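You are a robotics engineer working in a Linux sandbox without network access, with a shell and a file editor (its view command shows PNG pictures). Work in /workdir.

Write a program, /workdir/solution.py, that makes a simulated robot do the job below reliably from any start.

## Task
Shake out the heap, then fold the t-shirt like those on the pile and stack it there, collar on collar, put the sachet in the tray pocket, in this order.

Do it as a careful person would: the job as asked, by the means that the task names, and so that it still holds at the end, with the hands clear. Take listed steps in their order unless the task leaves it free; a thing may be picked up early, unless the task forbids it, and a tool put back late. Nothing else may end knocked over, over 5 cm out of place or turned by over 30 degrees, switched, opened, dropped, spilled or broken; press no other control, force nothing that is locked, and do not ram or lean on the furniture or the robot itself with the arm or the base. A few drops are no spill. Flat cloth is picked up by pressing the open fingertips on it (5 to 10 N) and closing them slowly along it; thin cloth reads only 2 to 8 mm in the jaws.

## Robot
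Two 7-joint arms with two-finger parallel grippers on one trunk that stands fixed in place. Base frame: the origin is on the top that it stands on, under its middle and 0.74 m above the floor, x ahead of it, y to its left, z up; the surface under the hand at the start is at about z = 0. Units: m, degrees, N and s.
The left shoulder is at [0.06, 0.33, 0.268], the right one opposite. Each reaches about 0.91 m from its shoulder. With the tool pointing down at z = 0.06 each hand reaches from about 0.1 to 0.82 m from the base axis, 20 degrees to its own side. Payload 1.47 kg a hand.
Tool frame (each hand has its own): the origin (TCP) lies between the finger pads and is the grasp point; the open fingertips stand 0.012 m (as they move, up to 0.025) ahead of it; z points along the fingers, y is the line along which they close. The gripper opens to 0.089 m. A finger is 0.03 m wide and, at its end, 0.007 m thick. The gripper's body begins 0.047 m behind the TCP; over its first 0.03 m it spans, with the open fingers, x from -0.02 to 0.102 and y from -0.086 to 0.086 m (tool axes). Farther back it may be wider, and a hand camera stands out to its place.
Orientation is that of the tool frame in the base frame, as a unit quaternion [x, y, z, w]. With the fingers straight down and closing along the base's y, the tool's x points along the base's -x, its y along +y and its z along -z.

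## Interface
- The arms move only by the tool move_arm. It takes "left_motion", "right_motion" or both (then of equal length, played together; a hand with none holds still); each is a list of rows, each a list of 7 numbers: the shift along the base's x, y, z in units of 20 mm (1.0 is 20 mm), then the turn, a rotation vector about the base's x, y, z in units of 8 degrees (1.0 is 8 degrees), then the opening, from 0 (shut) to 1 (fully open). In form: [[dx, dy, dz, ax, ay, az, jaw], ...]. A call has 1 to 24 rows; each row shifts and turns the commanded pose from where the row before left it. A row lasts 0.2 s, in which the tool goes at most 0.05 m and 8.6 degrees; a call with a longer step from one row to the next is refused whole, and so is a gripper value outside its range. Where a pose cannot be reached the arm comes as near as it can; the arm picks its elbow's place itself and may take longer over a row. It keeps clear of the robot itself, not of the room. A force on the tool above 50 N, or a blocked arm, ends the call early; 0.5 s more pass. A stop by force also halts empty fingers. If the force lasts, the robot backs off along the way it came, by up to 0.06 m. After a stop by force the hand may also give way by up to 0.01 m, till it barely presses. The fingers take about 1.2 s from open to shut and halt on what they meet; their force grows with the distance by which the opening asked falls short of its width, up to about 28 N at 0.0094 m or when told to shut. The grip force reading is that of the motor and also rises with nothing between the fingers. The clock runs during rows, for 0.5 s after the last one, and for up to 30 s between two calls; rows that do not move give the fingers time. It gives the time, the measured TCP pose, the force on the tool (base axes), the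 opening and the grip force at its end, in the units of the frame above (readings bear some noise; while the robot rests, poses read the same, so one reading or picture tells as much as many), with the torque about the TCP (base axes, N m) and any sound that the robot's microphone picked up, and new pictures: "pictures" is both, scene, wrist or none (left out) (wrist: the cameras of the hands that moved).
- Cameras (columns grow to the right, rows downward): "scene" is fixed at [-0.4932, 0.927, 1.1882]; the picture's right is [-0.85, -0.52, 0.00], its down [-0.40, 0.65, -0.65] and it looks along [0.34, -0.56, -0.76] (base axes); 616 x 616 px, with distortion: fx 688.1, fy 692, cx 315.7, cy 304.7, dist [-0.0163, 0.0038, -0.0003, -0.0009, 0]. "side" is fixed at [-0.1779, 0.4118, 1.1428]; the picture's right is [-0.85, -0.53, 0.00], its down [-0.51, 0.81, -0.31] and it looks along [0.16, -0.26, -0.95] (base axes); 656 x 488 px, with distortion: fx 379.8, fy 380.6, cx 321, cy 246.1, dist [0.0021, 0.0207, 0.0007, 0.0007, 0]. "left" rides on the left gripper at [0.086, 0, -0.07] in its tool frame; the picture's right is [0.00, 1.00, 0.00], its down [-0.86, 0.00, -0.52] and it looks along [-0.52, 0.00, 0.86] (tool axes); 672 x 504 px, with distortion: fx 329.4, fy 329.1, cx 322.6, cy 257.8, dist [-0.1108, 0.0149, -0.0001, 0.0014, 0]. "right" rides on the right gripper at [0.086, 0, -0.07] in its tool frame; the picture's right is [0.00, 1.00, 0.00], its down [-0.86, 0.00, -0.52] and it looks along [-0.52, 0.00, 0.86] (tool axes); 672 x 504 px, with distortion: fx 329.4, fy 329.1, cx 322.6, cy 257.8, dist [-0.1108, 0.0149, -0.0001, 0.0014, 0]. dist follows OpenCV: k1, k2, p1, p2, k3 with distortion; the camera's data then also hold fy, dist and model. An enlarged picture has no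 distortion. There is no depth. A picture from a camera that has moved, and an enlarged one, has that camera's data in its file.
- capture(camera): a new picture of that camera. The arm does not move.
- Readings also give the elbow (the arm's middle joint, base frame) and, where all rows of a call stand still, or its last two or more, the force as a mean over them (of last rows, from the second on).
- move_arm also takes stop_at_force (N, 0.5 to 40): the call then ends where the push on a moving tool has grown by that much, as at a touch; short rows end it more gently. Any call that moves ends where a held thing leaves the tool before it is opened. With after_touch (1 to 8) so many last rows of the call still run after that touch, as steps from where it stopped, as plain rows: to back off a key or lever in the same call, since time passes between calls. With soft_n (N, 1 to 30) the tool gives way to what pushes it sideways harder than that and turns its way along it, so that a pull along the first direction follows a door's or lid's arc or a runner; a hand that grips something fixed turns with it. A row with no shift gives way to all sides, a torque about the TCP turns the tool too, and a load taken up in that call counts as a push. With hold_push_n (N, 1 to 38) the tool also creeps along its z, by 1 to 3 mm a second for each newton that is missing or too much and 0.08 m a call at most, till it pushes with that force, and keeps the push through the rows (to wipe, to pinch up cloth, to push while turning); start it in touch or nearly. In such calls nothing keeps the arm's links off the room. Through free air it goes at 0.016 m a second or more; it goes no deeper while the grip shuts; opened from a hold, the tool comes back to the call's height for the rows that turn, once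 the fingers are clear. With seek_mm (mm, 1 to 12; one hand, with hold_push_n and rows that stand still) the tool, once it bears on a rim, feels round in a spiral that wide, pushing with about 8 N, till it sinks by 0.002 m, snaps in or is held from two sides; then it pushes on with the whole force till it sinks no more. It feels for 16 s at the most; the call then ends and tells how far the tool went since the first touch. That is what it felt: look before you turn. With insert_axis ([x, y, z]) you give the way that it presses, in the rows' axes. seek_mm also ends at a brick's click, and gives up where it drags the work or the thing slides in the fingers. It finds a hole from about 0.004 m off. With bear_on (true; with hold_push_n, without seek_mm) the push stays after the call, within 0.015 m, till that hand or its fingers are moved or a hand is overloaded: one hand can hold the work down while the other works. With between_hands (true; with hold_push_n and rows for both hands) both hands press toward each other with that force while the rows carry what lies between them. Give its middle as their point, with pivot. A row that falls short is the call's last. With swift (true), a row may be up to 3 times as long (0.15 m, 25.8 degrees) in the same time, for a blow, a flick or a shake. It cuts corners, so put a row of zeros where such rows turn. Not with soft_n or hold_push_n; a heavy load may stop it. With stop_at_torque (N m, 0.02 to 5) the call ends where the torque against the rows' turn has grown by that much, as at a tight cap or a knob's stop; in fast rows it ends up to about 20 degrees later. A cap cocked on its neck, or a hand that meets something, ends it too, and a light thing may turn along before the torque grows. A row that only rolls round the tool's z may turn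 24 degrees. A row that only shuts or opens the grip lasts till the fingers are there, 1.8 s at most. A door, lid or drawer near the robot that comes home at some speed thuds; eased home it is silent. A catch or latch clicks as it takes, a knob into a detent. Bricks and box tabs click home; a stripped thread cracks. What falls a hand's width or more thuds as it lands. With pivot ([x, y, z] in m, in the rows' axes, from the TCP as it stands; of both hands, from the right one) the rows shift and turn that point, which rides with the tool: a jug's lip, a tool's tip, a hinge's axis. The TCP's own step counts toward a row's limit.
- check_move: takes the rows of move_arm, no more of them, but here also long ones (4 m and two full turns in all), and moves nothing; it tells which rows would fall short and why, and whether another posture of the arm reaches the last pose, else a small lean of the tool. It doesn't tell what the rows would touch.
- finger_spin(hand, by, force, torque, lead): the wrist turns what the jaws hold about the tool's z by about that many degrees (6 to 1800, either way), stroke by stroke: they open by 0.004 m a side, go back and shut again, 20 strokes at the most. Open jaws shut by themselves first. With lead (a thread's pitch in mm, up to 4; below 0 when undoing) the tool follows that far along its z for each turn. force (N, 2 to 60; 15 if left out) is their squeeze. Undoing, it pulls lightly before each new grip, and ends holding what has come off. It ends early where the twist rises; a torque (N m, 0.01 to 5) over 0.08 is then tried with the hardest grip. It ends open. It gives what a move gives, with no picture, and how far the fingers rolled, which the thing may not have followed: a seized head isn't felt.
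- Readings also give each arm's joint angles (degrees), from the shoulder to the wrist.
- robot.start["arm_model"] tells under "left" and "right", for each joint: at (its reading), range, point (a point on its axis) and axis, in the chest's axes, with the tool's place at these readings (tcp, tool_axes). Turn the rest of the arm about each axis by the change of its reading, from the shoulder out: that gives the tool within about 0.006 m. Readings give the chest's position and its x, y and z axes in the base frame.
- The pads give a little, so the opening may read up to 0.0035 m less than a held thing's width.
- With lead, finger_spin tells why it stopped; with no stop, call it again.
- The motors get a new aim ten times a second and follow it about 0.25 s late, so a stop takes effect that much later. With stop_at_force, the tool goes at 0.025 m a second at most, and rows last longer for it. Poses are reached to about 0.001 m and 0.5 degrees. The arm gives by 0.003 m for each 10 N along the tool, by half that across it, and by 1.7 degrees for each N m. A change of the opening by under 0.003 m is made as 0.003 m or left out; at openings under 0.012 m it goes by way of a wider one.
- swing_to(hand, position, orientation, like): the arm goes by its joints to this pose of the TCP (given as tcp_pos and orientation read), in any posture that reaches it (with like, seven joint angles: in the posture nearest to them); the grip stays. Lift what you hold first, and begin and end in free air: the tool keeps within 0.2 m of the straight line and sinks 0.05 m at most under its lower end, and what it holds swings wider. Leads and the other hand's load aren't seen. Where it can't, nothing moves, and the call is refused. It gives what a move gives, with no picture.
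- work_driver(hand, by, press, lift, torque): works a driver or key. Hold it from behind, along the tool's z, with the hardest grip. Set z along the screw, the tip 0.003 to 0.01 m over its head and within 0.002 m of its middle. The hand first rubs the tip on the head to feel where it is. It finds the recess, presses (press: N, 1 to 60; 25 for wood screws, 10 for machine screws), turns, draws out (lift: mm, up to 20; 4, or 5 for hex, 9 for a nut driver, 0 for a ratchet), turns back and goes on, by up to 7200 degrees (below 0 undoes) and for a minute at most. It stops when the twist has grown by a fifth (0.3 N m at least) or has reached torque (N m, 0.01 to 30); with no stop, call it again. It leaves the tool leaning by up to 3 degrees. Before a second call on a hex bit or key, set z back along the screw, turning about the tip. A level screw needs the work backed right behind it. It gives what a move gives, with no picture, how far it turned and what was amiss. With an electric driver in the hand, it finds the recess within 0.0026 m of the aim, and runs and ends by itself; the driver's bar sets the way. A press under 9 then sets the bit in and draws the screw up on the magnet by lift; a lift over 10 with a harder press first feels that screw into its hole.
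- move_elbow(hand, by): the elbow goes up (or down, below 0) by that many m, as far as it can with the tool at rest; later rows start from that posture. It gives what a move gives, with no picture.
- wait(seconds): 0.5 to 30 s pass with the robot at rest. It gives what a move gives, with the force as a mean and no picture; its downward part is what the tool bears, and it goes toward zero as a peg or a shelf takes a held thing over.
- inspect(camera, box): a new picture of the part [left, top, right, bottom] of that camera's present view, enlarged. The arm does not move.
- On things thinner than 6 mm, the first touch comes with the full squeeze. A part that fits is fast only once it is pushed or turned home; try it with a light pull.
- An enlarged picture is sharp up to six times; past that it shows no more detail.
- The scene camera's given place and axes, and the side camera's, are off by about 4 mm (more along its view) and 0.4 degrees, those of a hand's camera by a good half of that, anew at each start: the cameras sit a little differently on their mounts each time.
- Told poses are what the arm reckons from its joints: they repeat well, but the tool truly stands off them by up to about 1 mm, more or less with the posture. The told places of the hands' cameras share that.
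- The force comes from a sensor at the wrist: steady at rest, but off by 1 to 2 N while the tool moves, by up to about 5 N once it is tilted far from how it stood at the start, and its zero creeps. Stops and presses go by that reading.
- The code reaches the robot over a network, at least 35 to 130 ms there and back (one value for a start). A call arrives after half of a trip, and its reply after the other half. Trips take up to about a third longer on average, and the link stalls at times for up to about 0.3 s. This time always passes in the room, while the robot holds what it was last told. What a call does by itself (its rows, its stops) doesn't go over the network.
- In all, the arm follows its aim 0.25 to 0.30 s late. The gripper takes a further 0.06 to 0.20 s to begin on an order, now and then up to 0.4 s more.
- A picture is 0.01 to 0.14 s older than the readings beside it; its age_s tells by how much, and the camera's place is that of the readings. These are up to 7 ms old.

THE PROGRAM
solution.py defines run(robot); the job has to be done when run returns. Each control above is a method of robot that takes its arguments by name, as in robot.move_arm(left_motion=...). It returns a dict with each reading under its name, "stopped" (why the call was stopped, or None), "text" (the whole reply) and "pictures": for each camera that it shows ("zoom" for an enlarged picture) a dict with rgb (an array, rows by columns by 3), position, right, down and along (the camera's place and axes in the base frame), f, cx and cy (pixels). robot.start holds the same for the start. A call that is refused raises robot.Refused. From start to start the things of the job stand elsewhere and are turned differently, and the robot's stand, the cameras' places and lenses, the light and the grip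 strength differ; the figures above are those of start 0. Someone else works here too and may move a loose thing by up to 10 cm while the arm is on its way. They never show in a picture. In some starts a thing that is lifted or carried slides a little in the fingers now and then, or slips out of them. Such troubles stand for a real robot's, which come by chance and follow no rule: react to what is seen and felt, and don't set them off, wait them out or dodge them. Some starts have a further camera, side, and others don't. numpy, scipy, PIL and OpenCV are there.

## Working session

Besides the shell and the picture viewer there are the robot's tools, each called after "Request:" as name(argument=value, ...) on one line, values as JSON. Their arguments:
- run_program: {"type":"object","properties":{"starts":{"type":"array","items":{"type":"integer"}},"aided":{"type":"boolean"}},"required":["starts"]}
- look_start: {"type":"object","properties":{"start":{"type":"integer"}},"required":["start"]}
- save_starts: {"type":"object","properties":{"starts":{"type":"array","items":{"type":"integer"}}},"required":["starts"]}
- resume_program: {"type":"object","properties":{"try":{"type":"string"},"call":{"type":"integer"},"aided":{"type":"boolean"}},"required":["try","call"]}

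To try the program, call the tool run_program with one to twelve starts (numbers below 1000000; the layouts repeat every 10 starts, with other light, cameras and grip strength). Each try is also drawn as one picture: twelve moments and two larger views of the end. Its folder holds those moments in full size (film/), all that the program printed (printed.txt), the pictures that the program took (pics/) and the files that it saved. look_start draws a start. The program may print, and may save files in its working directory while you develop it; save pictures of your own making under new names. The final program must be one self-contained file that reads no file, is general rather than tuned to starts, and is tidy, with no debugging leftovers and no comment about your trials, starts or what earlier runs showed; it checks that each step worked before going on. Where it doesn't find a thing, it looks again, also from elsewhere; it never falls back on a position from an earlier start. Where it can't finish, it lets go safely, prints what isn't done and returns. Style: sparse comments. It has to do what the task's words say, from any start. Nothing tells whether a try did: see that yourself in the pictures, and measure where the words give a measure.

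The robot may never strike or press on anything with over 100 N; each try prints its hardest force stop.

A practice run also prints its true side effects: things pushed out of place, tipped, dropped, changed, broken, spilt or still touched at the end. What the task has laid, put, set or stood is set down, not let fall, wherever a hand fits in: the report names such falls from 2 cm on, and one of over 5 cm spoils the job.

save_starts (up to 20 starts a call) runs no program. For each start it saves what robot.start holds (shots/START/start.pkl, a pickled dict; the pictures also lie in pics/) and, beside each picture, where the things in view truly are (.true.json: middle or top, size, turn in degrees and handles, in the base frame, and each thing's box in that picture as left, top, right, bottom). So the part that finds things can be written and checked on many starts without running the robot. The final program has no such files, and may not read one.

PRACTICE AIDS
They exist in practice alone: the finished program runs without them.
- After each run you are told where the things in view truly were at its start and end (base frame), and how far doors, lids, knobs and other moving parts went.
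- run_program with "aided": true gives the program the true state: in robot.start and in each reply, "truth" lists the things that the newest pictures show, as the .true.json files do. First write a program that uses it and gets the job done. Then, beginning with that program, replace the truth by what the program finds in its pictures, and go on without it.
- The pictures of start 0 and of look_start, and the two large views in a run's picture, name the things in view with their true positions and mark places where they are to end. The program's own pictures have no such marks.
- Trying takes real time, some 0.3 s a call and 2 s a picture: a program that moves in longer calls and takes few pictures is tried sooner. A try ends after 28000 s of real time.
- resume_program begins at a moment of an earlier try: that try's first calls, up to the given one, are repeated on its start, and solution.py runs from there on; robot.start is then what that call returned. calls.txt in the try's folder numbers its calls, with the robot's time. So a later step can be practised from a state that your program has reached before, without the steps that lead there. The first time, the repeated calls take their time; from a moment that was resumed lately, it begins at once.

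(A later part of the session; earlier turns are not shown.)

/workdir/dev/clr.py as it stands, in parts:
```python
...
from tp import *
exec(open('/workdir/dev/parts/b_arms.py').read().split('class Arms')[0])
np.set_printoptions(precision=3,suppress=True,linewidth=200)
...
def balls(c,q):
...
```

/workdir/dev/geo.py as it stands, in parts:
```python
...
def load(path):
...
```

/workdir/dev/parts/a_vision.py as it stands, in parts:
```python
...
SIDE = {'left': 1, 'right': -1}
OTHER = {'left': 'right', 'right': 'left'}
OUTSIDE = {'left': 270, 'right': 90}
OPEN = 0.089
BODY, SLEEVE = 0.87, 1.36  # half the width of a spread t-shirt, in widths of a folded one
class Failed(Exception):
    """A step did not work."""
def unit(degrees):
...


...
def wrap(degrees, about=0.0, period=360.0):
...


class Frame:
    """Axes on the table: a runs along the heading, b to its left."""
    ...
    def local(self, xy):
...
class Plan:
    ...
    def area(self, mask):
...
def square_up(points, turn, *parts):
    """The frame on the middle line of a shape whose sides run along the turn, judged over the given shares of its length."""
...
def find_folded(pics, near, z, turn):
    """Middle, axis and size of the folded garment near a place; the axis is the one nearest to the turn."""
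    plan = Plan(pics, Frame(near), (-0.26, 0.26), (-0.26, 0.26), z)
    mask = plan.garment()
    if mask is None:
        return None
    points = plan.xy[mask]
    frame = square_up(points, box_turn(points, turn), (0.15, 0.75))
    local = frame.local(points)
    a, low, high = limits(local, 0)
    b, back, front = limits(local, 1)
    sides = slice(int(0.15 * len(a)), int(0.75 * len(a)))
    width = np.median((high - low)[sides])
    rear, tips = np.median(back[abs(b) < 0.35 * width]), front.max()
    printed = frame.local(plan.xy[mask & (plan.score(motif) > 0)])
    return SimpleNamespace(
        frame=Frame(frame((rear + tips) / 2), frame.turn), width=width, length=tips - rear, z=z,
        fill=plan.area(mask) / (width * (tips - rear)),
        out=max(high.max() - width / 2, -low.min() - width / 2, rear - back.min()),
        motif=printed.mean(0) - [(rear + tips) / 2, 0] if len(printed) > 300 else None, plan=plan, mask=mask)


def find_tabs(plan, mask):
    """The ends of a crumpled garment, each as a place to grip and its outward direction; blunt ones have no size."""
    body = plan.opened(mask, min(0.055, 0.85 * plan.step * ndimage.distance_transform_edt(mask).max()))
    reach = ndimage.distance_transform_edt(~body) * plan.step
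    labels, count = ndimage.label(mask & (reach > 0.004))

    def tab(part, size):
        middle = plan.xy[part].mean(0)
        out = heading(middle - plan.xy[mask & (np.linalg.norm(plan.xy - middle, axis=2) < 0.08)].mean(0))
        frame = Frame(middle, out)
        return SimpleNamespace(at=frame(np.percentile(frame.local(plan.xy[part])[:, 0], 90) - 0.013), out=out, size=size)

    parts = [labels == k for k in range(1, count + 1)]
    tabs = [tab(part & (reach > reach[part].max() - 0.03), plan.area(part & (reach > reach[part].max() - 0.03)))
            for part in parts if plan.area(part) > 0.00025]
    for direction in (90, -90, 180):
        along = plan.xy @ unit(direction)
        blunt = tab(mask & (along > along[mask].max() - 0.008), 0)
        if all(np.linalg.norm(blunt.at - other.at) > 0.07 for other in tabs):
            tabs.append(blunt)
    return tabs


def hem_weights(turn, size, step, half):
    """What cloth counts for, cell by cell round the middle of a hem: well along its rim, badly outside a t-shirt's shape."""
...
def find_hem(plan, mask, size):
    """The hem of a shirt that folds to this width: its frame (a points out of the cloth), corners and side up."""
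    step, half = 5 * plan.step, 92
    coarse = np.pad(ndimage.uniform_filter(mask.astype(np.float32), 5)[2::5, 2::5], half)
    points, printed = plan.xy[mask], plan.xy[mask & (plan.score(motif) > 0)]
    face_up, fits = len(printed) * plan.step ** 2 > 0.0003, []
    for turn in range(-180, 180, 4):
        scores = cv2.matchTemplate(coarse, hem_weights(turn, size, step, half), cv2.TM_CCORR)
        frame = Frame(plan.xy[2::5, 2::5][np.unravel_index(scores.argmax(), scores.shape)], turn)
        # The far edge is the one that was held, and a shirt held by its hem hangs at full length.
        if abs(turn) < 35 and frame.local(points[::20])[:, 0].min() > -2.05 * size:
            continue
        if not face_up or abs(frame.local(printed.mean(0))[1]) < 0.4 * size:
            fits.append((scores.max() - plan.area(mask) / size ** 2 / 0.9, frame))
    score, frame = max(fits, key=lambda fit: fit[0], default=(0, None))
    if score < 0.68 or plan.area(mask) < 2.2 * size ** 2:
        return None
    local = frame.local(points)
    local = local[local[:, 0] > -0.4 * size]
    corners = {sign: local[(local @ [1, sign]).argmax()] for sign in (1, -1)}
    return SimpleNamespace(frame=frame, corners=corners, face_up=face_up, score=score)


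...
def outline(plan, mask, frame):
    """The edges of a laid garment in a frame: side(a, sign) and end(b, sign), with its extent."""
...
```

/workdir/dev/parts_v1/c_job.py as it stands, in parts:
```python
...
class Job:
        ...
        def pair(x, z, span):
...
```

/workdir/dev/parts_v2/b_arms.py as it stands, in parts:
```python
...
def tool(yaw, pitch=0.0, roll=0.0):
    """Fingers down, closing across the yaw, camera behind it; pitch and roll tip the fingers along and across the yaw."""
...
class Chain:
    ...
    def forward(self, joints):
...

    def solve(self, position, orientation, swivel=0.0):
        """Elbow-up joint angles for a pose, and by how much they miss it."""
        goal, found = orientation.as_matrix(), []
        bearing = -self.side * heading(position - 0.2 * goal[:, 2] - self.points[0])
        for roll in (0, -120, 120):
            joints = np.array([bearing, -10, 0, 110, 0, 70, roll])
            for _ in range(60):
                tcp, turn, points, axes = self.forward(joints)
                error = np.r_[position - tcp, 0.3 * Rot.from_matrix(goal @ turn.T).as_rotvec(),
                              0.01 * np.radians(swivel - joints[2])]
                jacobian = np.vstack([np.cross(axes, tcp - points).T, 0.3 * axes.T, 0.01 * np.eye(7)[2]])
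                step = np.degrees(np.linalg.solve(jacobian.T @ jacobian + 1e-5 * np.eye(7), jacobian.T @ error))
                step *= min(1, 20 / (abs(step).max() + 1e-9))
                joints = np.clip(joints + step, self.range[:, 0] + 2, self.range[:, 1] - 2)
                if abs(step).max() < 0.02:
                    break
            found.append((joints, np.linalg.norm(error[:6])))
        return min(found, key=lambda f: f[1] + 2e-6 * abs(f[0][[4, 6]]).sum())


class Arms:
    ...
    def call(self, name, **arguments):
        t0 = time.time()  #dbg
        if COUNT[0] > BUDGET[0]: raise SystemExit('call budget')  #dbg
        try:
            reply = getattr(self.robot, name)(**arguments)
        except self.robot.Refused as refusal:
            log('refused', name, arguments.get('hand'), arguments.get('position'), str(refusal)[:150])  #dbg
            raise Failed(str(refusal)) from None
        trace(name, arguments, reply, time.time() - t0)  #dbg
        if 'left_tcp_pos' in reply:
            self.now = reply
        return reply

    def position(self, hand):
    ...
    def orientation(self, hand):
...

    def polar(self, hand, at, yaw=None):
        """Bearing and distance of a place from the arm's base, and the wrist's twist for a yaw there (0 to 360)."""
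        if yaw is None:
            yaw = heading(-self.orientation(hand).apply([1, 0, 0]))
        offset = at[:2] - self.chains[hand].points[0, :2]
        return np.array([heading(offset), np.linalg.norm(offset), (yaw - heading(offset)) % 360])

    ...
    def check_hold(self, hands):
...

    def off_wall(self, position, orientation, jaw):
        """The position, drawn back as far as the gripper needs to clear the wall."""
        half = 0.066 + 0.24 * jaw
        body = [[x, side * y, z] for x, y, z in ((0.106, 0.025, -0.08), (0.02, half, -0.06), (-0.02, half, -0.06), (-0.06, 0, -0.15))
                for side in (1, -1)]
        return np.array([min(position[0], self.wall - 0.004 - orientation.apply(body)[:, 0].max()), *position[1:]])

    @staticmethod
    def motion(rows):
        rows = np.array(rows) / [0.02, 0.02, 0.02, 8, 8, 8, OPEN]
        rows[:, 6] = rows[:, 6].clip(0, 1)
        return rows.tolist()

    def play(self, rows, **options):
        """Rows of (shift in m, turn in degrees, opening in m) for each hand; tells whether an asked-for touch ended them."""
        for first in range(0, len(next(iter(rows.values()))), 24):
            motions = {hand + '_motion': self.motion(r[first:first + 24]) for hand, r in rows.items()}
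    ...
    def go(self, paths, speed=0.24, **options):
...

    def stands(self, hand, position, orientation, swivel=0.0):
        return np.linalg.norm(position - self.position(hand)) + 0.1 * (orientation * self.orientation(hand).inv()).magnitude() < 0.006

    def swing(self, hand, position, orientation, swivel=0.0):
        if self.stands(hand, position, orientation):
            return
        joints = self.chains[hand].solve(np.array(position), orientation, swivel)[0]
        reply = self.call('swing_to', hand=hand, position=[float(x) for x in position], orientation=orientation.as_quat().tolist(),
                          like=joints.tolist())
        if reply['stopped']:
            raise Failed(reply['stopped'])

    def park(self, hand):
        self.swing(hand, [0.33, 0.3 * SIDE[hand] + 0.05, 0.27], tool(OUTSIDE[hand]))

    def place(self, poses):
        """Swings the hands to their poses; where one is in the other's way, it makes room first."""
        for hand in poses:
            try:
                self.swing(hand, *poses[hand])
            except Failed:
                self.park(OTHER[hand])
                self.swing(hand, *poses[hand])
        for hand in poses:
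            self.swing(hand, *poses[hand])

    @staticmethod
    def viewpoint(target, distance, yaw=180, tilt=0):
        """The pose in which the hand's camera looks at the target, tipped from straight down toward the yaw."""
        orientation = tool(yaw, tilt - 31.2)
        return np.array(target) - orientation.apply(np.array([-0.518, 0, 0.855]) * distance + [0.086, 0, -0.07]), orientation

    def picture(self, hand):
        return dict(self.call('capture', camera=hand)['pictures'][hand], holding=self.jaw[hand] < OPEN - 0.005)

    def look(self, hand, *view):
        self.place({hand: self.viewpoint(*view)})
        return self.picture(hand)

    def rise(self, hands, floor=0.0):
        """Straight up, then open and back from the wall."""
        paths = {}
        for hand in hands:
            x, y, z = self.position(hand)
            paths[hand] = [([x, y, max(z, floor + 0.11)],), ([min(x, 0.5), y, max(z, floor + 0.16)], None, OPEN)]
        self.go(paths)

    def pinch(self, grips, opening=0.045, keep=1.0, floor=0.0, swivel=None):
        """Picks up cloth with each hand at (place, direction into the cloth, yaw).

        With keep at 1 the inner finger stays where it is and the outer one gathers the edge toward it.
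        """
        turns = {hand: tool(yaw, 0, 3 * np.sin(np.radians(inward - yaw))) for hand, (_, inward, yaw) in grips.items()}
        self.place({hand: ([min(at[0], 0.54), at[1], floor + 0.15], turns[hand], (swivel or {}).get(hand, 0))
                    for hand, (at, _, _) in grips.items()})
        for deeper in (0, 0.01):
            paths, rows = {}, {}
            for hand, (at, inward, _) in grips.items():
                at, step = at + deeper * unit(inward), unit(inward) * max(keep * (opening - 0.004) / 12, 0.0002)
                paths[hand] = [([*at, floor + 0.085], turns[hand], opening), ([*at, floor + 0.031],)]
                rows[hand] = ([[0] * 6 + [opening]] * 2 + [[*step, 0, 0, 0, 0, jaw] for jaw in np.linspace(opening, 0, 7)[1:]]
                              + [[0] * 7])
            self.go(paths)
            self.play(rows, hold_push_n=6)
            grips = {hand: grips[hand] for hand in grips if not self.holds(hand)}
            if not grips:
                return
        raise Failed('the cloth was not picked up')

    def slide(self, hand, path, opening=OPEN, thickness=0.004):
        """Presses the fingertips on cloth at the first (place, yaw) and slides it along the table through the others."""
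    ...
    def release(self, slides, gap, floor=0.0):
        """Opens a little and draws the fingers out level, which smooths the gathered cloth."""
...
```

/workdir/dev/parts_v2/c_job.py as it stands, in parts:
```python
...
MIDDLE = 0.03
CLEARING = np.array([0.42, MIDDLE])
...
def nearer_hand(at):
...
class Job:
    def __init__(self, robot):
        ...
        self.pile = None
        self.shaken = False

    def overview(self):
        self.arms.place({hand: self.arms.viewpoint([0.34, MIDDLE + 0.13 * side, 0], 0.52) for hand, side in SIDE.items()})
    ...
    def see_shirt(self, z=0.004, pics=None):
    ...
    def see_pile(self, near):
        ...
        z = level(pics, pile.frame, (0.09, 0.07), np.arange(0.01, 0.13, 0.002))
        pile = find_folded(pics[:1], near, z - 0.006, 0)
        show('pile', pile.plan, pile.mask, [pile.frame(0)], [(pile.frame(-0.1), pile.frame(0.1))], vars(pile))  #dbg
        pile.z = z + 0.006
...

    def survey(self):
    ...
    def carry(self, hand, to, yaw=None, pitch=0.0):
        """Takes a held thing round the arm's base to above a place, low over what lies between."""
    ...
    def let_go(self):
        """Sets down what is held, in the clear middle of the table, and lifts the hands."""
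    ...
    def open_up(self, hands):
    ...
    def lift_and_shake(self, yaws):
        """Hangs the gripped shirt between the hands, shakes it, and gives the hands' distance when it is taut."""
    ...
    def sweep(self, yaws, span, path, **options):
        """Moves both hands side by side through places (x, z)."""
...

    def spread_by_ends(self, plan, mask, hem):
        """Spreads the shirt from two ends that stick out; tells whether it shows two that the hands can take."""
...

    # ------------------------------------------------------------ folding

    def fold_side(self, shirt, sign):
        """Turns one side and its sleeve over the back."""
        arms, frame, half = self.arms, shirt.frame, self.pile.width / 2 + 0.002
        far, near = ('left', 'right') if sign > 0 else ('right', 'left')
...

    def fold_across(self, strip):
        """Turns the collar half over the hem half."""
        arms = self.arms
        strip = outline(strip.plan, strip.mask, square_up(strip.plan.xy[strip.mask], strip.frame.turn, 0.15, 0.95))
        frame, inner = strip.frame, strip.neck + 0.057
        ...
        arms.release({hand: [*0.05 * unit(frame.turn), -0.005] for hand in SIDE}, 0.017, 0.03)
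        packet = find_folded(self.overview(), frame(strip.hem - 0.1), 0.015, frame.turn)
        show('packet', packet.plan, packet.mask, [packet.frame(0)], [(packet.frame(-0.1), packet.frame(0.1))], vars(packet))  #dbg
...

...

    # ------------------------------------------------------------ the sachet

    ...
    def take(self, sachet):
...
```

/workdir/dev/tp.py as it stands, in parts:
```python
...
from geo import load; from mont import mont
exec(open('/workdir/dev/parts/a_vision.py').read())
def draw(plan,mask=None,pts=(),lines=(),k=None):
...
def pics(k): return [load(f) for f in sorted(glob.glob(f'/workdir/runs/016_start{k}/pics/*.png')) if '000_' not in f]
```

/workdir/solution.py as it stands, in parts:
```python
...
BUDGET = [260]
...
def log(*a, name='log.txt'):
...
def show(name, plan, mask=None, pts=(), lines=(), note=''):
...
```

View /workdir/view/a.jpg

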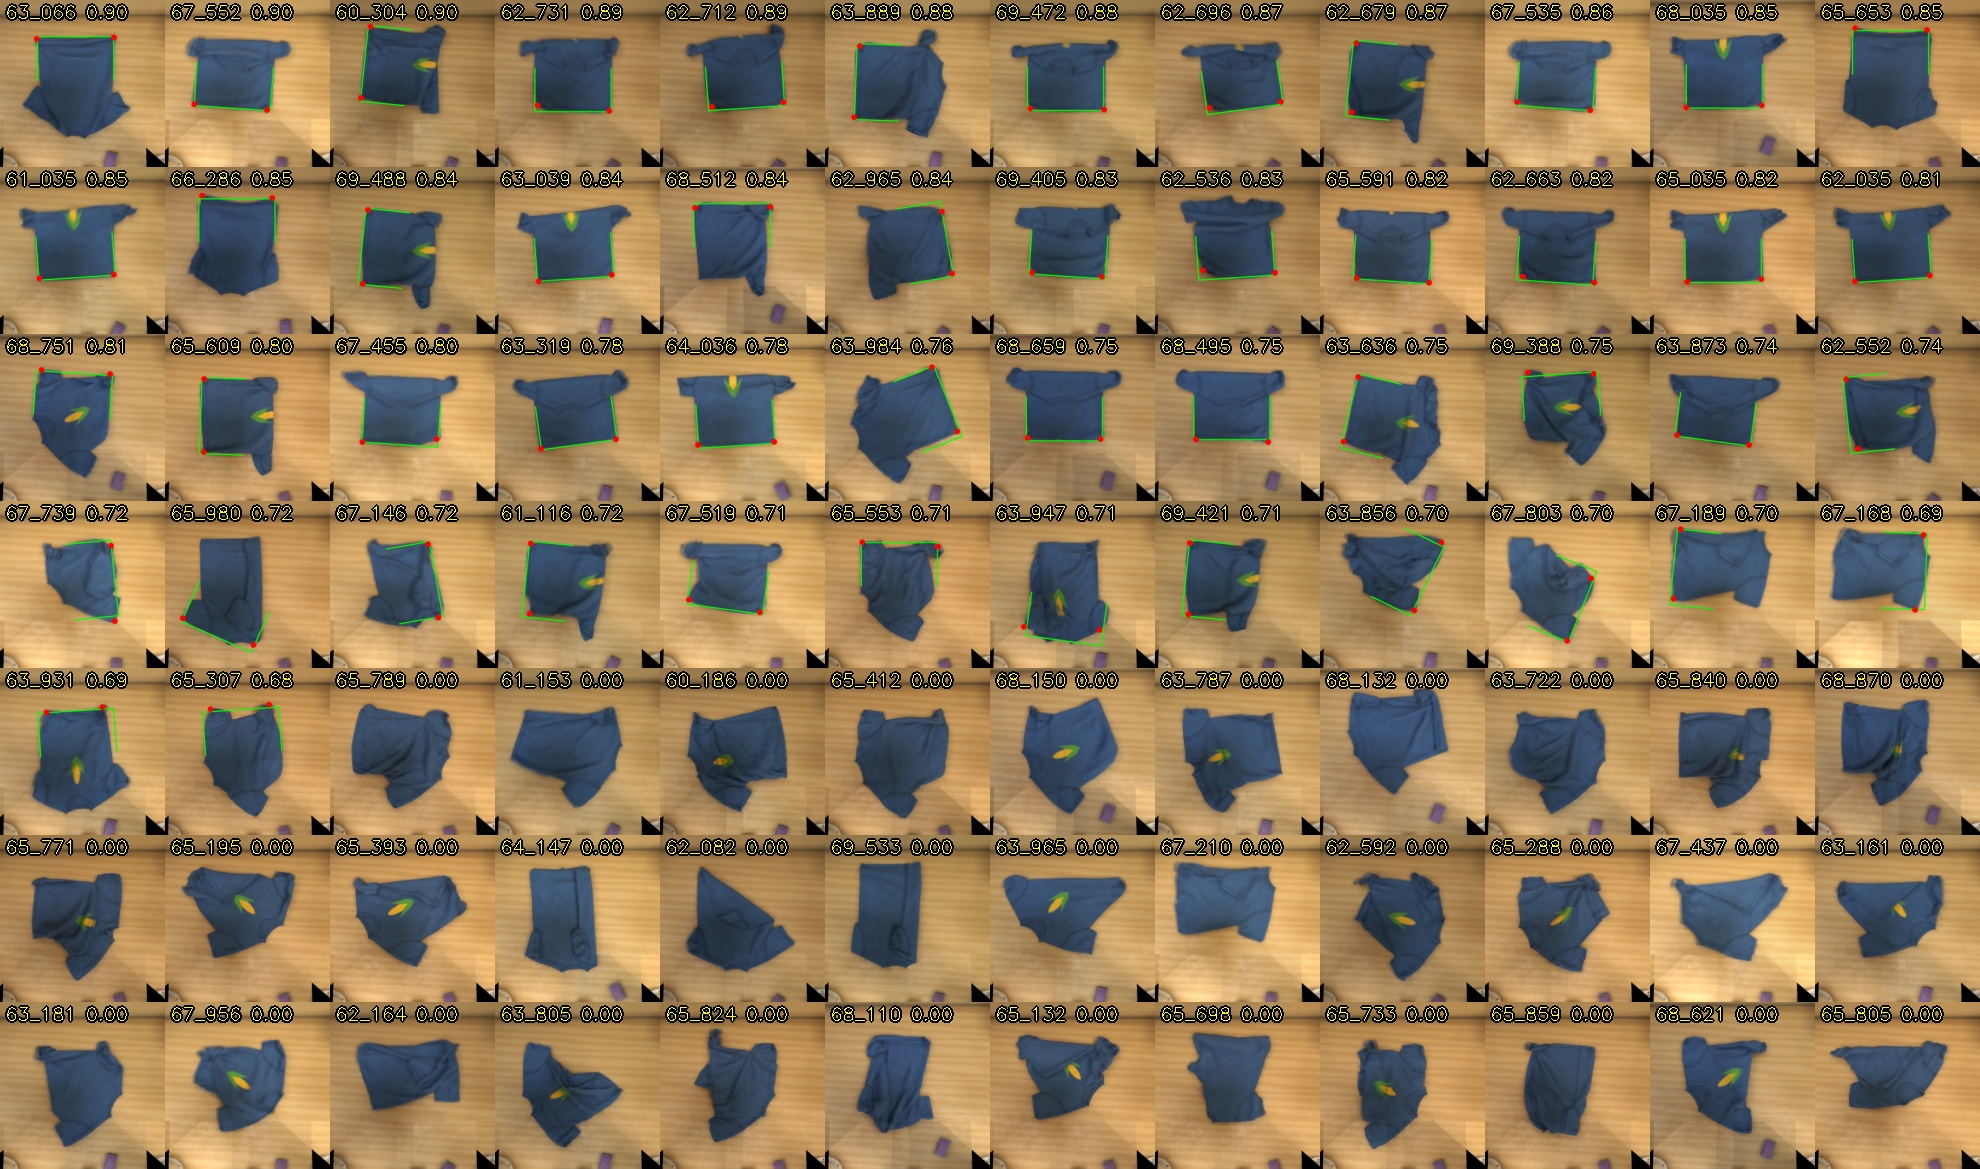

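```bash
cd /workdir && python - <<'E'
p='dev/parts/a_vision.py'; s=open(p).read()
old=s[s.index("    for turn in range(-180, 180, 4):"):s.index("    local = frame.local(points)\n    local = local[local[:, 0] > -0.4")]
new='''    for turn in range(-180, 180, 4):
        # The far edge is the one that was held, and a shirt held by its hem comes down in full.
        if area > (3.6 if abs(turn) < 35 else 2.2):
            scores = cv2.matchTemplate(coarse, hem_weights(turn, size, step, half), cv2.TM_CCORR)
            frame = Frame(plan.xy[2::5, 2::5][np.unravel_index(scores.argmax(), scores.shape)], turn)
            if not face_up or abs(frame.local(printed.mean(0))[1]) < 0.4 * size:
                fits.append((scores.max() - area / 0.9, frame))
    score, frame = max(fits, key=lambda fit: fit[0], default=(0, None))
    if score < 0.68:
        return None
'''
s=s.replace(old,new).replace("    face_up, fits = len(printed) * plan.step ** 2 > 0.0003, []","    face_up, area, fits = len(printed) * plan.step ** 2 > 0.0003, plan.area(mask) / size ** 2, []")
s=s.replace('''    tabs = [tab(part & (reach > reach[part].max() - 0.03), plan.area(part & (reach > reach[part].max() - 0.03)))
            for part in parts if plan.area(part) > 0.00025]
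''','''    tips = [part & (reach > reach[part].max() - 0.03) for part in parts if plan.area(part) > 0.00025]
    tabs = [tab(tip, plan.area(tip)) for tip in tips]
''')
open(p,'w').write(s)

p='dev/parts/b_arms.py'; s=open(p).read()
s=s.replace('''    def solve(self, position''','''    def balls(self, joints):
        """The arm and its open gripper as balls: their middles and radii."""
        tcp, turn, points, _ = self.forward(joints)
        spine = np.vstack([points[[0, 2, 3, 5, 6]], tcp - 0.09 * turn[:, 2]])
        arm = np.linspace(spine[:-1], spine[1:], 8).reshape(-1, 3)
        hand = tcp + np.array([[0.08, 0, -0.08], [0, 0.06, -0.07], [0, -0.06, -0.07], [0, 0.035, -0.01], [0, -0.035, -0.01]]) @ turn.T
        return np.vstack([arm, hand]), np.r_[[0.05] * len(arm), [0.03] * len(hand)]

    def solve(self, position''')
s=s.replace('''            raise Failed(str(refusal)) from None
''','''            if 'may have moved' in str(refusal):
                self.now = self.robot.wait(seconds=0.5)
            raise Failed(str(refusal)) from None
''')
s=s.replace('''    def polar(self''','''    def joints(self, hand):
        return np.array(self.now[hand + '_joint angles'])

    def gap(self, joints):
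        """The room between the arms at these joint angles."""
        (left, r), (right, s) = (self.chains[hand].balls(joints[hand]) for hand in SIDE)
        return (np.linalg.norm(left[:, None] - right, axis=2) - r[:, None] - s).min()

    def polar(self''')
old=s[s.index("    def stands("):s.index("    @staticmethod\n    def viewpoint")]
new='''    def stands(self, hand, position, orientation, swivel=0.0):
        return np.linalg.norm(position - self.position(hand)) + 0.1 * (orientation * self.orientation(hand).inv()).magnitude() < 0.006

    def posture(self, hand, position, orientation, swivel=0.0):
        return self.chains[hand].solve(np.array(position), orientation, swivel)[0]

    def swing(self, hand, position, orientation, swivel=0.0):
        if self.stands(hand, position, orientation):
            return
        reply = self.call('swing_to', hand=hand, position=[float(x) for x in position], orientation=orientation.as_quat().tolist(),
                          like=self.posture(hand, position, orientation, swivel).tolist())
        if reply['stopped']:
            raise Failed(reply['stopped'])

    def park(self, hand):
        self.swing(hand, [0.33, 0.3 * SIDE[hand] + 0.05, 0.27], tool(OUTSIDE[hand]))

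    def room(self, hand, pose):
        """The least room between the arms on the later part of a swing, less what the start lacks."""
        here = {each: self.joints(each) for each in SIDE}
        gaps = [self.gap({**here, hand: joints}) for joints in np.linspace(here[hand], self.posture(hand, *pose), 12)]
        return min(gaps) - min(0.055, gaps[0] - 0.005)

    def place(self, poses):
        """Swings the hands to their poses; where the other arm is in the first one's way, it makes room."""
        rooms = {hand: self.room(hand, pose) for hand, pose in poses.items()}
        first = next((hand for hand in poses if rooms[hand] > 0), max(poses, key=rooms.get))
        if rooms[first] < 0: log('park for', first, rooms)  #dbg
        if rooms[first] < 0:
            self.park(OTHER[first])
        try:
            self.swing(first, *poses[first])
        except Failed:
            self.park(OTHER[first])
            self.swing(first, *poses[first])
        if OTHER[first] in poses:
            if self.room(OTHER[first], poses[OTHER[first]]) < -0.045: log('tight', self.room(OTHER[first], poses[OTHER[first]]))  #dbg
            self.swing(OTHER[first], *poses[OTHER[first]])

'''
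s=s.replace(old,new)
s=s.replace('''([min(x, 0.5), y, max(z, floor + 0.16)], None, OPEN)]
        self.go(paths)
''','''([min(x, 0.5), y, max(z, floor + 0.16)], None, OPEN)]
        self.play(self.plan(paths, 0.24, 42)[0])
''')
s=s.replace('''    def pinch(self''','''    def can_pinch(self, grips):
        joints = {hand: self.posture(hand, [*at, 0.06], tool(yaw)) for hand, (at, _, yaw) in grips.items()}
        return all(0.23 < self.polar(hand, at)[1] < 0.715 for hand, (at, _, _) in grips.items()) and self.gap(joints) > 0.01

    def pinch(self''')
open(p,'w').write(s)

p='dev/parts/c_job.py'; s=open(p).read()
s=s.replace("        self.shaken = False\n","        self.shaken = False\n        self.lays = 0\n")
s=s.replace('''        pile = find_folded(pics[:1], near, z - 0.006, 0)
''','''        pile = find_folded(pics[:1], near, z - 0.006, 0) or pile
''')
a=s.index("    def spread_by_ends"); b=s.index("    # ------------------------------------------------------------ folding")
s=s[:a]+'''    def spread_by_ends(self, plan, mask, hem, skip):
        """Spreads the shirt from two of its ends; tells whether it shows two that the hands can take."""
        arms = self.arms
        if plan.area(mask) < 0.05:
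            x, y = plan.xy[mask].mean(0)
            plan, mask = self.see_shirt(0.012, [arms.look(nearer_hand((x, y)), [min(x, 0.36), max(y - 0.03, -0.28), 0], 0.5)])
            tabs = sorted(find_tabs(plan, mask), key=lambda tab: -tab.size)[:3]
            pairs = sorted(permutations(tabs, 2), key=lambda pair: pair[1].at[1] - pair[0].at[1])
        else:
            # What trailed last hung lowest and is a true corner; its neighbours lie a hem's length from it.
            tabs = find_tabs(plan, mask)
            corner = min(tabs, key=lambda tab: np.linalg.norm(tab.at - hem.frame(*hem.corners[1])) if hem else tab.at[0])
            pairs = [pair for pair in permutations(tabs, 2) if any(tab is corner for tab in pair)
                     and not (hem and all(hem.frame.local(tab.at)[0] > -0.06 for tab in pair))]
            pairs.sort(key=lambda pair: abs(np.linalg.norm(pair[0].at - pair[1].at) - 1.7 * self.pile.width)
                       + 0.01 * max(arms.polar(hand, tab.at)[1] for hand, tab in zip(SIDE, pair)))
        choices = []
        for left, right in sorted(pairs, key=lambda pair: not all(tab.size for tab in pair)):
            yaw = wrap(right.out + 90, 180, 180)
            grips = {'right': (right.at, right.out + 180, max(yaw, 190) if right.at[1] < -0.3 else yaw),
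                     'left': (left.at, left.out + 180, wrap(left.out + 90, 200, 180))}
            if np.linalg.norm(left.at - right.at) > 0.15 and left.at[1] > right.at[1] - 0.1 and arms.can_pinch(grips):
                choices.append(grips)
        if len(choices) <= skip:
            return False
        show('ends', plan, mask, [t.at for t in tabs], [(at - 0.0225 * unit(o), at + 0.0225 * unit(o)) for at, o, _ in choices[skip].values()], choices[skip])  #dbg
        arms.pinch(choices[skip], keep=0)
        yaws, end = {'left': 180, 'right': 180}, arms.wall - 0.145
        span = self.lift_and_shake(yaws)
        log('span', span)  #dbg
        self.sweep(yaws, span, [(end - 0.435, 0.47), (end - 0.395, 0.41), (end - 0.285, 0.29), (end - 0.035, 0.055), (end, 0.036)])
        self.open_up(SIDE)
        return True

    def spread_by_hem(self, hem):
        """Lifts the shirt by its hem and lays it on its chest, so fast that the sleeves have no time to droop under it.

        Tells whether the hands can take the hem that way round.
        """
        arms, turn = self.arms, wrap(hem.frame.turn + 180 * hem.face_up)
        grips, yaws = {}, {}
        for hand, side in SIDE.items():
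            sign = -side if hem.face_up else side
            at = hem.frame(*hem.corners[sign] - [0.012, sign * 0.018])
            twist = OUTSIDE[hand] + turn - arms.polar(hand, at)[0]
            yaws[hand] = OUTSIDE[hand if 12 < twist < 348 else OTHER[hand]]
            grips[hand] = at, hem.frame.turn + 180, yaws[hand] + turn
        log('hem grips', grips, arms.can_pinch(grips))  #dbg
        if abs(turn) > 105 or not arms.can_pinch(grips):
            return False
        arms.pinch(grips, keep=0)
        span, end = self.lift_and_shake(yaws), arms.wall - 0.137
        log('span', span)  #dbg
        self.sweep(yaws, span, [(0.15, 0.47)])
        self.sweep(yaws, span, [(0.27, 0.40), (0.39, 0.32), (end - 0.095, 0.21), (end - 0.05, 0.08)], speed=0.745, swift=True)
        self.sweep(yaws, span, [(end, 0.036)])
        arms.release({hand: [0.042, 0, -0.004] for hand in SIDE}, 0.012)
        return True

    def drag_out(self, plan, mask):
        """Draws the shirt out by one end, toward the middle of the table."""
        arms = self.arms
        ends = [(tab, hand) for tab in find_tabs(plan, mask) for hand in SIDE if 0.24 < arms.polar(hand, tab.at)[1] < 0.68]
        if not ends:
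            raise Failed('the t-shirt is out of reach')
        tab, hand = min(ends, key=lambda end: arms.polar(end[1], end[0].at)[1] - 50 * end[0].size)
        log('drag out', hand, tab.at)  #dbg
        arms.park(OTHER[hand])
        arms.pinch({hand: (tab.at, tab.out + 180, wrap(tab.out + 90, arms.polar(hand, tab.at)[0] + 180, 180))}, keep=0)
        self.carry(hand, CLEARING)
        arms.go({hand: [([0.34, MIDDLE, 0.25],), ([0.25, MIDDLE, 0.47],), ([0.27, MIDDLE, 0.3],), ([0.54, MIDDLE, 0.045],)]})
        self.open_up([hand])

    def lies_spread(self, plan, mask, turn):
        """The shirt's outline, if it lies at full length with straight sides and the hem away from the robot."""
        shirt = outline(plan, mask, square_up(plan.xy[mask], turn, (0.03, 0.1), (0.58, 0.95)))
        sides = np.array([shirt.side(shirt.hem - np.arange(0.03, 0.21, 0.01), sign) for sign in (1, -1)]) / self.pile.width
        slope = max(shirt.end(sign * 0.12, -1) - shirt.neck for sign in (1, -1))
        shirt.sleeves = {sign: shirt.side(shirt.hem - np.arange(0.25, 0.38, 0.01), sign).max() / self.pile.width for sign in (1, -1)}
        shirt.narrowest = sides.mean(0).min()
        log('flat', dict(turn=shirt.frame.turn, mid=shirt.frame(shirt.hem), length=shirt.hem - shirt.neck, lo=sides.min(1), hi=sides.max(1), slope=slope, sleeves=shirt.sleeves, narrowest=shirt.narrowest, area=plan.area(mask)))  #dbg
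        good = shirt.hem - shirt.neck > 1.81 * self.pile.length and abs(sides - BODY).max() < 0.14 and slope < 0.075
        return shirt if good and abs(wrap(shirt.frame.turn)) < 20 else None

    def ready(self, shirt, sleeves):
        """Whether the shirt is smooth, has its sleeves out that far and lies where the hands can fold it."""
        x, y = shirt.frame(shirt.hem)
        return (shirt.narrowest > 0.96 * BODY and min(shirt.sleeves.values()) > sleeves * SLEEVE
                and 0.06 < self.arms.wall - x < 0.13 and abs(y - MIDDLE) < 0.045 and abs(wrap(shirt.frame.turn)) < 9)

    def smooth(self, shirt):
        """Slides the shirt aside by one sleeve and back by the other, which draws out creases and what is tucked under."""
        first = max(shirt.sleeves, key=shirt.sleeves.get)
        for sign, goal in ((first, Frame((self.arms.wall - 0.09, MIDDLE + 0.085 * first), -9 * first)),
                           (-first, Frame((self.arms.wall - 0.09, MIDDLE), 2 * -first))):
            hand, a = 'left' if sign > 0 else 'right', shirt.hem - 0.295
            b = sign * (shirt.side(a + np.array([-0.025, 0.025]), sign).min() - 0.022)
            log('pull', hand, shirt.frame(a, b), goal(-0.295, b))  #dbg
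            self.arms.slide(hand, [(shirt.frame(a, b), OUTSIDE[hand] + shirt.frame.turn), (goal(-0.295, b), OUTSIDE[hand] + goal.turn)], 0.045)
            if sign == first:
                plan, mask = self.see_shirt()
                show('pulled', plan, mask)  #dbg
                shirt = self.lies_spread(plan, mask, goal.turn)
                if not shirt:
                    return

    def shake_out(self):
        failures = smoothings = by_hem = 0
        while self.lays < 24:
            try:
                plan, mask = self.see_shirt()
                hem = find_hem(plan, mask, self.pile.width)
                show('spread', plan, mask, [hem.frame(*c) for c in hem.corners.values()] if hem else [], [], [plan.area(mask), hem and vars(hem)])  #dbg
                shirt = self.shaken and hem and not hem.face_up and abs(hem.frame.turn) < 25 and self.lies_spread(plan, mask, hem.frame.turn)
                if shirt and self.ready(shirt, max(0.93 - 0.04 * smoothings, 0.75)):
                    return shirt
                self.lays += 1
                if shirt and (smoothings + 1) % 3:
                    smoothings += 1
                    self.smooth(shirt)
                elif hem and failures < 2 and by_hem < 4 and self.spread_by_hem(hem):
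                    smoothings, by_hem = smoothings + bool(shirt), by_hem + 1
                else:
                    by_hem = 0
                    if not self.spread_by_ends(plan, mask, hem, failures % 4 // 2):
                        self.drag_out(plan, mask)
                failures = 0
            except Failed as failure:
                print('Shaking out again:', failure)
                log('FAILED', failure)  #dbg
                failures += 1
                if failures > 7:
                    break
                self.let_go()
        raise Failed('the t-shirt could not be spread flat')

'''+s[b:]
s=s.replace("self.pile.width / 2 + 0.002","self.pile.width / 2 + 0.004")
s=s.replace("strip.frame.turn, 0.15, 0.95))","strip.frame.turn, (0.15, 0.95)))")
a=s.index("        packet = find_folded(self.overview()"); b=s.index("    # ------------------------------------------------------------ the sachet")
s=s[:a]+'''        return self.see_packet(self.overview(), frame(strip.hem - 0.1), frame.turn)

    def see_packet(self, pics, near, turn):
        """The folded shirt on the table, if it is like those on the pile."""
        packet, pile = find_folded(pics, near, 0.015, turn), self.pile
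        if packet: show('packet', packet.plan, packet.mask, [packet.frame(0)], [(packet.frame(-0.1), packet.frame(0.1))], vars(packet))  #dbg
        if not (packet and abs(packet.width - pile.width) < 0.018 and abs(packet.length - pile.length) < 0.018
                and packet.fill > 0.88 and packet.out < 0.012):
            raise Failed('the folded t-shirt is not neat')
        return packet

    # ------------------------------------------------------------ stacking

    def bring_to_pile(self, packet):
        """Slides the folded shirt over the table until it lies in line before the pile."""
        arms, pile = self.arms, self.pile
        arms.park('right')
        for _ in range(3):
            a, b = pile.frame.local(packet.frame.origin)
            if abs(a - 0.3) < 0.03 and abs(b) < 0.015 and abs(packet.frame.turn - pile.frame.turn) < 5:
                return packet
            press = -np.sign(b) * (packet.width / 2 - 0.025)
            stops = [pile.frame(0.3, press - 0.26)] * bool(b < -0.3) + [pile.frame(0.3, press)]
            arms.slide('left', [(packet.frame(0, press), packet.frame.turn + 270)] + [(at, pile.frame.turn + 270) for at in stops],
                       thickness=0.014)
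            packet = self.see_packet([arms.look('left', [*pile.frame(0.3), 0.015], 0.36, 180, 8)], pile.frame(0.36), pile.frame.turn)
        raise Failed('the folded t-shirt does not slide to the pile')

    def stack(self, packet):
        """Draws the folded shirt by its fold up onto the pile."""
        arms, pile = self.arms, self.pile
        arms.pinch({'left': (packet.frame(-packet.length / 2 + 0.0105), packet.frame.turn, packet.frame.turn + 270)}, keep=0.3, floor=0.002)
        front = pile.length / 2
        steps = [(front + 0.04, 0.065), (front - 0.01, 0.075), (-front + 0.055, 0.075), (-front + 0.03, 0.055), (-front + 0.025, 0.042)]
        arms.go({'left': [([*pile.frame(a), pile.z + z], tool(pile.frame.turn + 270)) for a, z in steps]}, speed=0.12)
        arms.check_hold(['left'])
        self.open_up(['left'])
        top = self.see_pile(pile.frame.origin)
        log('stacked', top and (pile.frame.local(top.frame.origin), top.frame.turn - pile.frame.turn, top.z))  #dbg
        cv2.imwrite('d99_oblique.jpg', np.asarray(arms.look('left', [*pile.frame.origin, 0.06], 0.28, 180, 50)['rgb'])[40:400, 150:510, ::-1])  #dbg
        self.pile = top or pile

    def put_shirt(self):
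        for _ in range(4):
            shirt = self.shake_out()
            try:
                for sign in (-1, 1):
                    shirt = self.fold_side(shirt, sign)
                return self.stack(self.bring_to_pile(self.fold_across(shirt)))
            except Failed as failure:
                print('Folding again:', failure)
                log('FAILED', failure)  #dbg
                self.let_go()
        raise Failed('the t-shirt could not be folded and stacked')

'''+s[b:]
open(p,'w').write(s)
E
cat > dev/nosachet.py <<'E'
def run(robot):
    job = Job(robot)
    BUDGET[0] = 210
    try:
        job.survey(); job.put_shirt(); print('stacked')
    except (Failed, SystemExit) as e:
        print('END', e)
E
python dev/build.py dev dev/nosachet.py; python -m pyflakes solution.py 2>/dev/null | head; cat > dev/fake.py <<'E'
# offline smoke test of gap values at standard grips
import sys,pickle
sys.path.insert(0,'/workdir'); import os; os.chdir('/tmp')
from solution import *
class R: start=pickle.load(open('/workdir/shots/4/start.pkl','rb'))
A=Arms(R())
def g(l,r,sw=0):
    return A.gap({'left':A.posture('left',[*l[:2],0.06],tool(l[2]),sw),'right':A.posture('right',[*r[:2],0.06],tool(r[2]))})
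print('heap',g((.272,-.091,231),(.35,-.258,190)),g((.25,-.12,231),(.30,-.28,190)))
print('hem near',g((.3,.17,270),(.3,-.11,90)),'far',g((.6,.17,270),(.6,-.11,90)))
print('side',g((.59,.18,0),(.28,.26,0),30),g((.59,.18,0),(.28,.26,0)))
print('hem left',g((.28,.2,0),(.56,.2,180)),g((.56,.2,180),(.28,.2,180)),g((.56,.2,180),(.28,.2,0)))
print('hem right',g((.28,-.12,180),(.56,-.12,180)),g((.56,-.12,180),(.28,-.12,0)))
print(A.room('left',A.viewpoint([0.34,0.16,0],0.52)),A.room('right',A.viewpoint([0.34,-0.1,0],0.52)))
E
python dev/fake.py; grep -h "ends" runs/020*/log.txt | grep "^@13 " | cut -c1-150
```

```text
1150 lines
heap 0.013214393839616423 0.003544337308169873
hem near 0.1800000031717206 far 0.18000000119563447
side 0.08701915217173521 0.0625732610920278
hem left 0.12237595425956642 0.09024632737689679 0.09032556722737282
hem right 0.10705276548841329 0.12897355671692495
0.06706157791805031 0.027288309079050686
@13 d03 ends [{at: [ 0.255 -0.187], out: 139.019, size: 0.001}, {at: [ 0.329 -0.355], out: -81.299, size: 0.001}]
@13 d03 ends [{at: [ 0.243 -0.118], out: 150.769, size: 0.001}, {at: [ 0.348 -0.271], out: -69.872, size: 0.001}]
@13 d03 ends [{at: [ 0.271 -0.151], out: 128.988, size: 0.001}, {at: [ 0.312 -0.332], out: -91.829, size: 0.001}]
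@13 d03 ends [{at: [ 0.262 -0.191], out: 136.595, size: 0.001}, {at: [ 0.327 -0.363], out: -83.783, size: 0.001}]
@13 d03 ends [{at: [ 0.272 -0.091], out: 141.048, size: 0.001}, {at: [ 0.35  -0.258], out: -79.478, size: 0.001}]
@13 d03 ends [{at: [ 0.278 -0.096], out: 134.708, size: 0.001}, {at: [ 0.338 -0.271], out: -85.277, size: 0.001}]
@13 d03 ends [{at: [ 0.274 -0.123], out: 141.545, size: 0.001}, {at: [ 0.353 -0.288], out: -78.919, size: 0.001}]
@13 d03 ends [{at: [ 0.284 -0.087], out: 132.599, size: 0.001}, {at: [ 0.337 -0.265], out: -87.572, size: 0.001}]
@13 d03 ends [{at: [ 0.267 -0.105], out: 153.805, size: 0.001}, {at: [ 0.38  -0.252], out: -67.293, size: 0.001}]
@13 d03 ends [{at: [ 0.276 -0.144], out: 157.533, size: 0.001}, {at: [ 0.398 -0.281], out: -63.130, size: 0.001}]
```

```bash
cd /workdir && cat >> dev/fake.py <<'E'
import re,glob
for d in sorted(glob.glob('/workdir/runs/020*')):
    out=[]
    for l in open(d+'/log.txt'):
        m=re.findall(r'at: \[\s*([-\d.]+)\s+([-\d.]+)\s*\], out: ([-\d.]+)',l)
        if ' ends ' in l:
            (lx,ly,lo),(rx,ry,ro)=[map(float,x) for x in m]
            yaw=wrap(ro+90,180,180)
            out.append(round(float(g((lx,ly,wrap(lo+90,200,180)),(rx,ry,max(yaw,190) if ry<-.3 else yaw))),3))
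    print(out[:14])
E
python dev/fake.py | tail -10
```

```text
[0.012, 0.156, 0.149, 0.202, 0.161, 0.185, 0.112]
[0.015, 0.187, 0.113, 0.123, 0.138, 0.222, 0.187]
[0.016, 0.081, 0.137, 0.182, 0.04, 0.174, 0.178, 0.086, 0.168, 0.134, 0.125, 0.093, 0.276, 0.08]
[0.013, 0.189, 0.162, 0.086, 0.188, 0.175, 0.113, 0.209, 0.085, 0.134, 0.17, 0.185, 0.083, 0.075]
[0.013]
[0.014, 0.067, 0.17, 0.142, 0.18, 0.09, 0.115, 0.212, 0.204, 0.157, 0.15, 0.259, 0.098, 0.153]
[0.012, 0.097, 0.128, 0.159, 0.187, 0.038, 0.065, 0.142, 0.126]
[0.015, 0.143, 0.115, 0.029, 0.216, 0.092, 0.159, 0.26, 0.153, 0.197, 0.234, 0.028, 0.168, 0.187]
[0.014, 0.043, 0.157, 0.241, 0.148, 0.085, 0.241, 0.256, 0.044, 0.208, 0.11, 0.19, 0.226, 0.109]
[0.012, 0.172, 0.001, 0.209, 0.162, 0.121, 0.164, 0.212, 0.182, 0.087, 0.17, 0.103, 0.194, 0.102]
```

```bash
cd /workdir && sed -i "s/and self.gap(joints) > 0.01/and self.gap(joints) > -0.003/" dev/parts/b_arms.py && python - <<'E'
p='dev/parts/c_job.py'; s=open(p).read()
s=s.replace("""            corner = min(tabs, key=lambda tab: np.linalg.norm(tab.at - hem.frame(*hem.corners[1])) if hem else tab.at[0])
""","""            corner = min(tabs, key=lambda tab: (np.linalg.norm(tab.at - hem.frame(*hem.corners[1])) if hem else tab.at[0])
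                         + 0.05 * (not tab.size))
""")
open(p,'w').write(s)
E
python dev/build.py dev dev/nosachet.py; cat > dev/smoke.py <<'E'
# runs the job logic against recorded pictures with a stub robot, to catch coding errors
import sys,pickle,os,glob,json,traceback
sys.path[:0]=['/workdir','/workdir/dev']; os.makedirs('/tmp/smoke',exist_ok=True); os.chdir('/tmp/smoke')
from solution import *
from geo import load
class R:
    class Refused(Exception): pass
    def __init__(s,files):
        s.start=pickle.load(open('/workdir/shots/4/start.pkl','rb')); s.now={k:v for k,v in s.start.items() if k.startswith(('left','right'))}; s.files=files; s.now.update(stopped=None,text='every row is in reach')
    def swing_to(s,hand,position,orientation,like):
        s.now=dict(s.now); s.now.update({hand+'_tcp_pos':position,hand+'_orientation':orientation,hand+'_joint angles':like}); return s.now
    def move_arm(s,**k):
        s.now=dict(s.now)
        for h in SIDE:
            if h+'_motion' in k:
                m=np.array(k[h+'_motion']); assert len(m)<=24 and np.isfinite(m).all()
                lim=3 if k.get('swift') else 1
                assert np.linalg.norm(m[:,:3],axis=1).max()<=2.5*lim and np.linalg.norm(m[:,3:6],axis=1).max()<=1.075*lim,m
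                if 'stop_at_force' in k and len(m)>3 and abs(m[0,1])>0.01: m=m[:1]
                o=Rot.from_quat(s.now[h+'_orientation'])
                for r in m: o=Rot.from_rotvec(r[3:6]*8,degrees=True)*o
                s.now.update({h+'_tcp_pos':list(np.array(s.now[h+'_tcp_pos'])+m[:,:3].sum(0)*.02),h+'_orientation':o.as_quat(),h+'_gripper_width':max(m[-1,6]*OPEN,0.004)})
        return s.now
    def check_move(s,**k): return s.now
    def capture(s,camera):
        while not s.files[0].endswith(camera+'.png'): s.files.pop(0)
        return {'pictures':{camera:load(s.files.pop(0))}}
P=lambda d:sorted(glob.glob(f'/workdir/runs/{d}/pics/*.png'))
f=[x for x in P('020_start64') if '/000_' not in x]
seq=f[:9]+P('024_start64')[-6:]+f[15:23]+P('023_start64')[-3:-2]+f[23:]
run(R(seq))
print(open('log.txt').read()[-4500:]); os.remove('log.txt')
E
python dev/smoke.py 2>&1 | cut -c1-250
```

```text
1151 lines
Shaking out again: a hand fell short of its place
Shaking out again: a hand fell short of its place
Shaking out again: a hand fell short of its place
Shaking out again: a hand fell short of its place
Shaking out again: a hand fell short of its place
Shaking out again: a hand fell short of its place
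Shaking out again: a hand fell short of its place
Shaking out again: a hand fell short of its place
END the t-shirt could not be spread flat
@4 wall 0.698
@8 d01 pile {frame: F([0.151 0.581] 4.8), width: 0.179, length: 0.226, z: 0.036, fill: 0.948, out: 0.003, motif: [-0.071  0.002]}
@11 d02 spread [0.029, None]
@13 d03 ends {right: [[ 0.35  -0.258], 100.522, 190.522], left: [[ 0.272 -0.091], 321.048, 231.048]}
@19 FAILED a hand fell short of its place
@26 d04 spread [0.101, {frame: F([0.297 0.022] -176.0), corners: {1: [-0.005  0.155], -1: [-0.014 -0.159]}, face_up: True, score: 0.777}]
@26 hem grips {left: [[0.313 0.165], 4, 274.000], right: [[ 0.324 -0.113], 4, 94.000]} True
@32 FAILED a hand fell short of its place
@39 d05 spread [0.138, {frame: F([0.627 0.027] 0.0), corners: {1: [0.003 0.152], -1: [ 0.003 -0.15 ]}, face_up: False, score: 0.914}]
@39 d06 ends {right: [[ 0.328 -0.148], 91.261, 181.261], left: [[0.614 0.171], 225.426, 135.426]}
@45 FAILED a hand fell short of its place
@52 d07 spread [0.144, {frame: F([0.607 0.092] -8.0), corners: {1: [0.004 0.157], -1: [ 0.004 -0.147]}, face_up: False, score: 0.872}]
@52 d08 ends {right: [[0.195 0.084], 3.152, 93.152], left: [[0.614 0.241], 219.644, 129.644]}
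@58 FAILED a hand fell short of its place
@65 d09 spread [0.143, {frame: F([0.587 0.037] 4.0), corners: {1: [0.007 0.151], -1: [-0.001 -0.149]}, face_up: False, score: 0.903}]
@65 d10 ends {right: [[0.264 0.249], 285.448, 195.448], left: [[0.567 0.178], 229.659, 139.659]}
@71 FAILED a hand fell short of its place
@74 park for right {left: -0.034, right: -0.007}
@79 d11 spread [0.137, {frame: F([0.617 0.037] 4.0), corners: {1: [0.006 0.155], -1: [ 0.004 -0.157]}, face_up: False, score: 0.882}]
@79 d12 ends {right: [[0.272 0.203], 289.432, 199.432], left: [[0.602 0.178], 225.871, 135.871]}
@85 FAILED a hand fell short of its place
@88 park for right {left: -0.063, right: -0.007}
@93 d13 spread [0.107, None]
@93 d14 ends {right: [[ 0.221 -0.058], 42.739, 132.739], left: [[ 0.615 -0.032], 145.531, 235.531]}
@99 FAILED a hand fell short of its place
@106 d15 spread [0.074, None]
@106 d16 ends {right: [[0.623 0.083], 213.269, 123.269], left: [[0.213 0.069], 322.964, 232.964]}
@112 FAILED a hand fell short of its place
```

```bash
cd /workdir && sed -i "s/if 'stop_at_force' in k and len(m)>3 and abs(m\[0,1\])>0.01: m=m\[:1\]/if 'stop_at_force' in k and len(m)>3 and abs(m[0,1])>0.01: m=m[:1]; s.now['stopped']='as was asked'/; s/^    def move_arm(s,\*\*k):/    def move_arm(s,**k):\n        s.now=dict(s.now,stopped=None)/" dev/smoke.py && python dev/smoke.py 2>&1 | cut -c1-220
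```

```text
Shaking out again: the t-shirt is not in sight
Traceback (most recent call last):
  File "/workdir/dev/smoke.py", line 32, in <module>
    run(R(seq))
    ~~~^^^^^^^^
  File "/workdir/solution.py", line 1149, in run
    job.survey(); job.put_shirt(); print('stacked')
                  ~~~~~~~~~~~~~^^
  File "/workdir/solution.py", line 1002, in put_shirt
    shirt = self.shake_out()
  File "/workdir/solution.py", line 882, in shake_out
    plan, mask = self.see_shirt()
                 ~~~~~~~~~~~~~~^^
  File "/workdir/solution.py", line 658, in see_shirt
    plan = Plan(pics or self.overview(), Frame((0, 0)), (0.07, 0.76), (-0.5, 0.56), z)
                        ~~~~~~~~~~~~~^^
  File "/workdir/solution.py", line 655, in overview
    return [self.arms.picture(hand) for hand in SIDE]
            ~~~~~~~~~~~~~~~~~^^^^^^
  File "/workdir/solution.py", line 577, in picture
    return dict(self.call('capture', camera=hand)['pictures'][hand], holding=self.jaw[hand] < OPEN - 0.005)
                ~~~~~~~~~^^^^^^^^^^^^^^^^^^^^^^^^
  File "/workdir/solution.py", line 431, in call
    reply = getattr(self.robot, name)(**arguments)
  File "/workdir/dev/smoke.py", line 27, in capture
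    while not s.files[0].endswith(camera+'.png'): s.files.pop(0)
              ~~~~~~~^^^
IndexError: list index out of range
```

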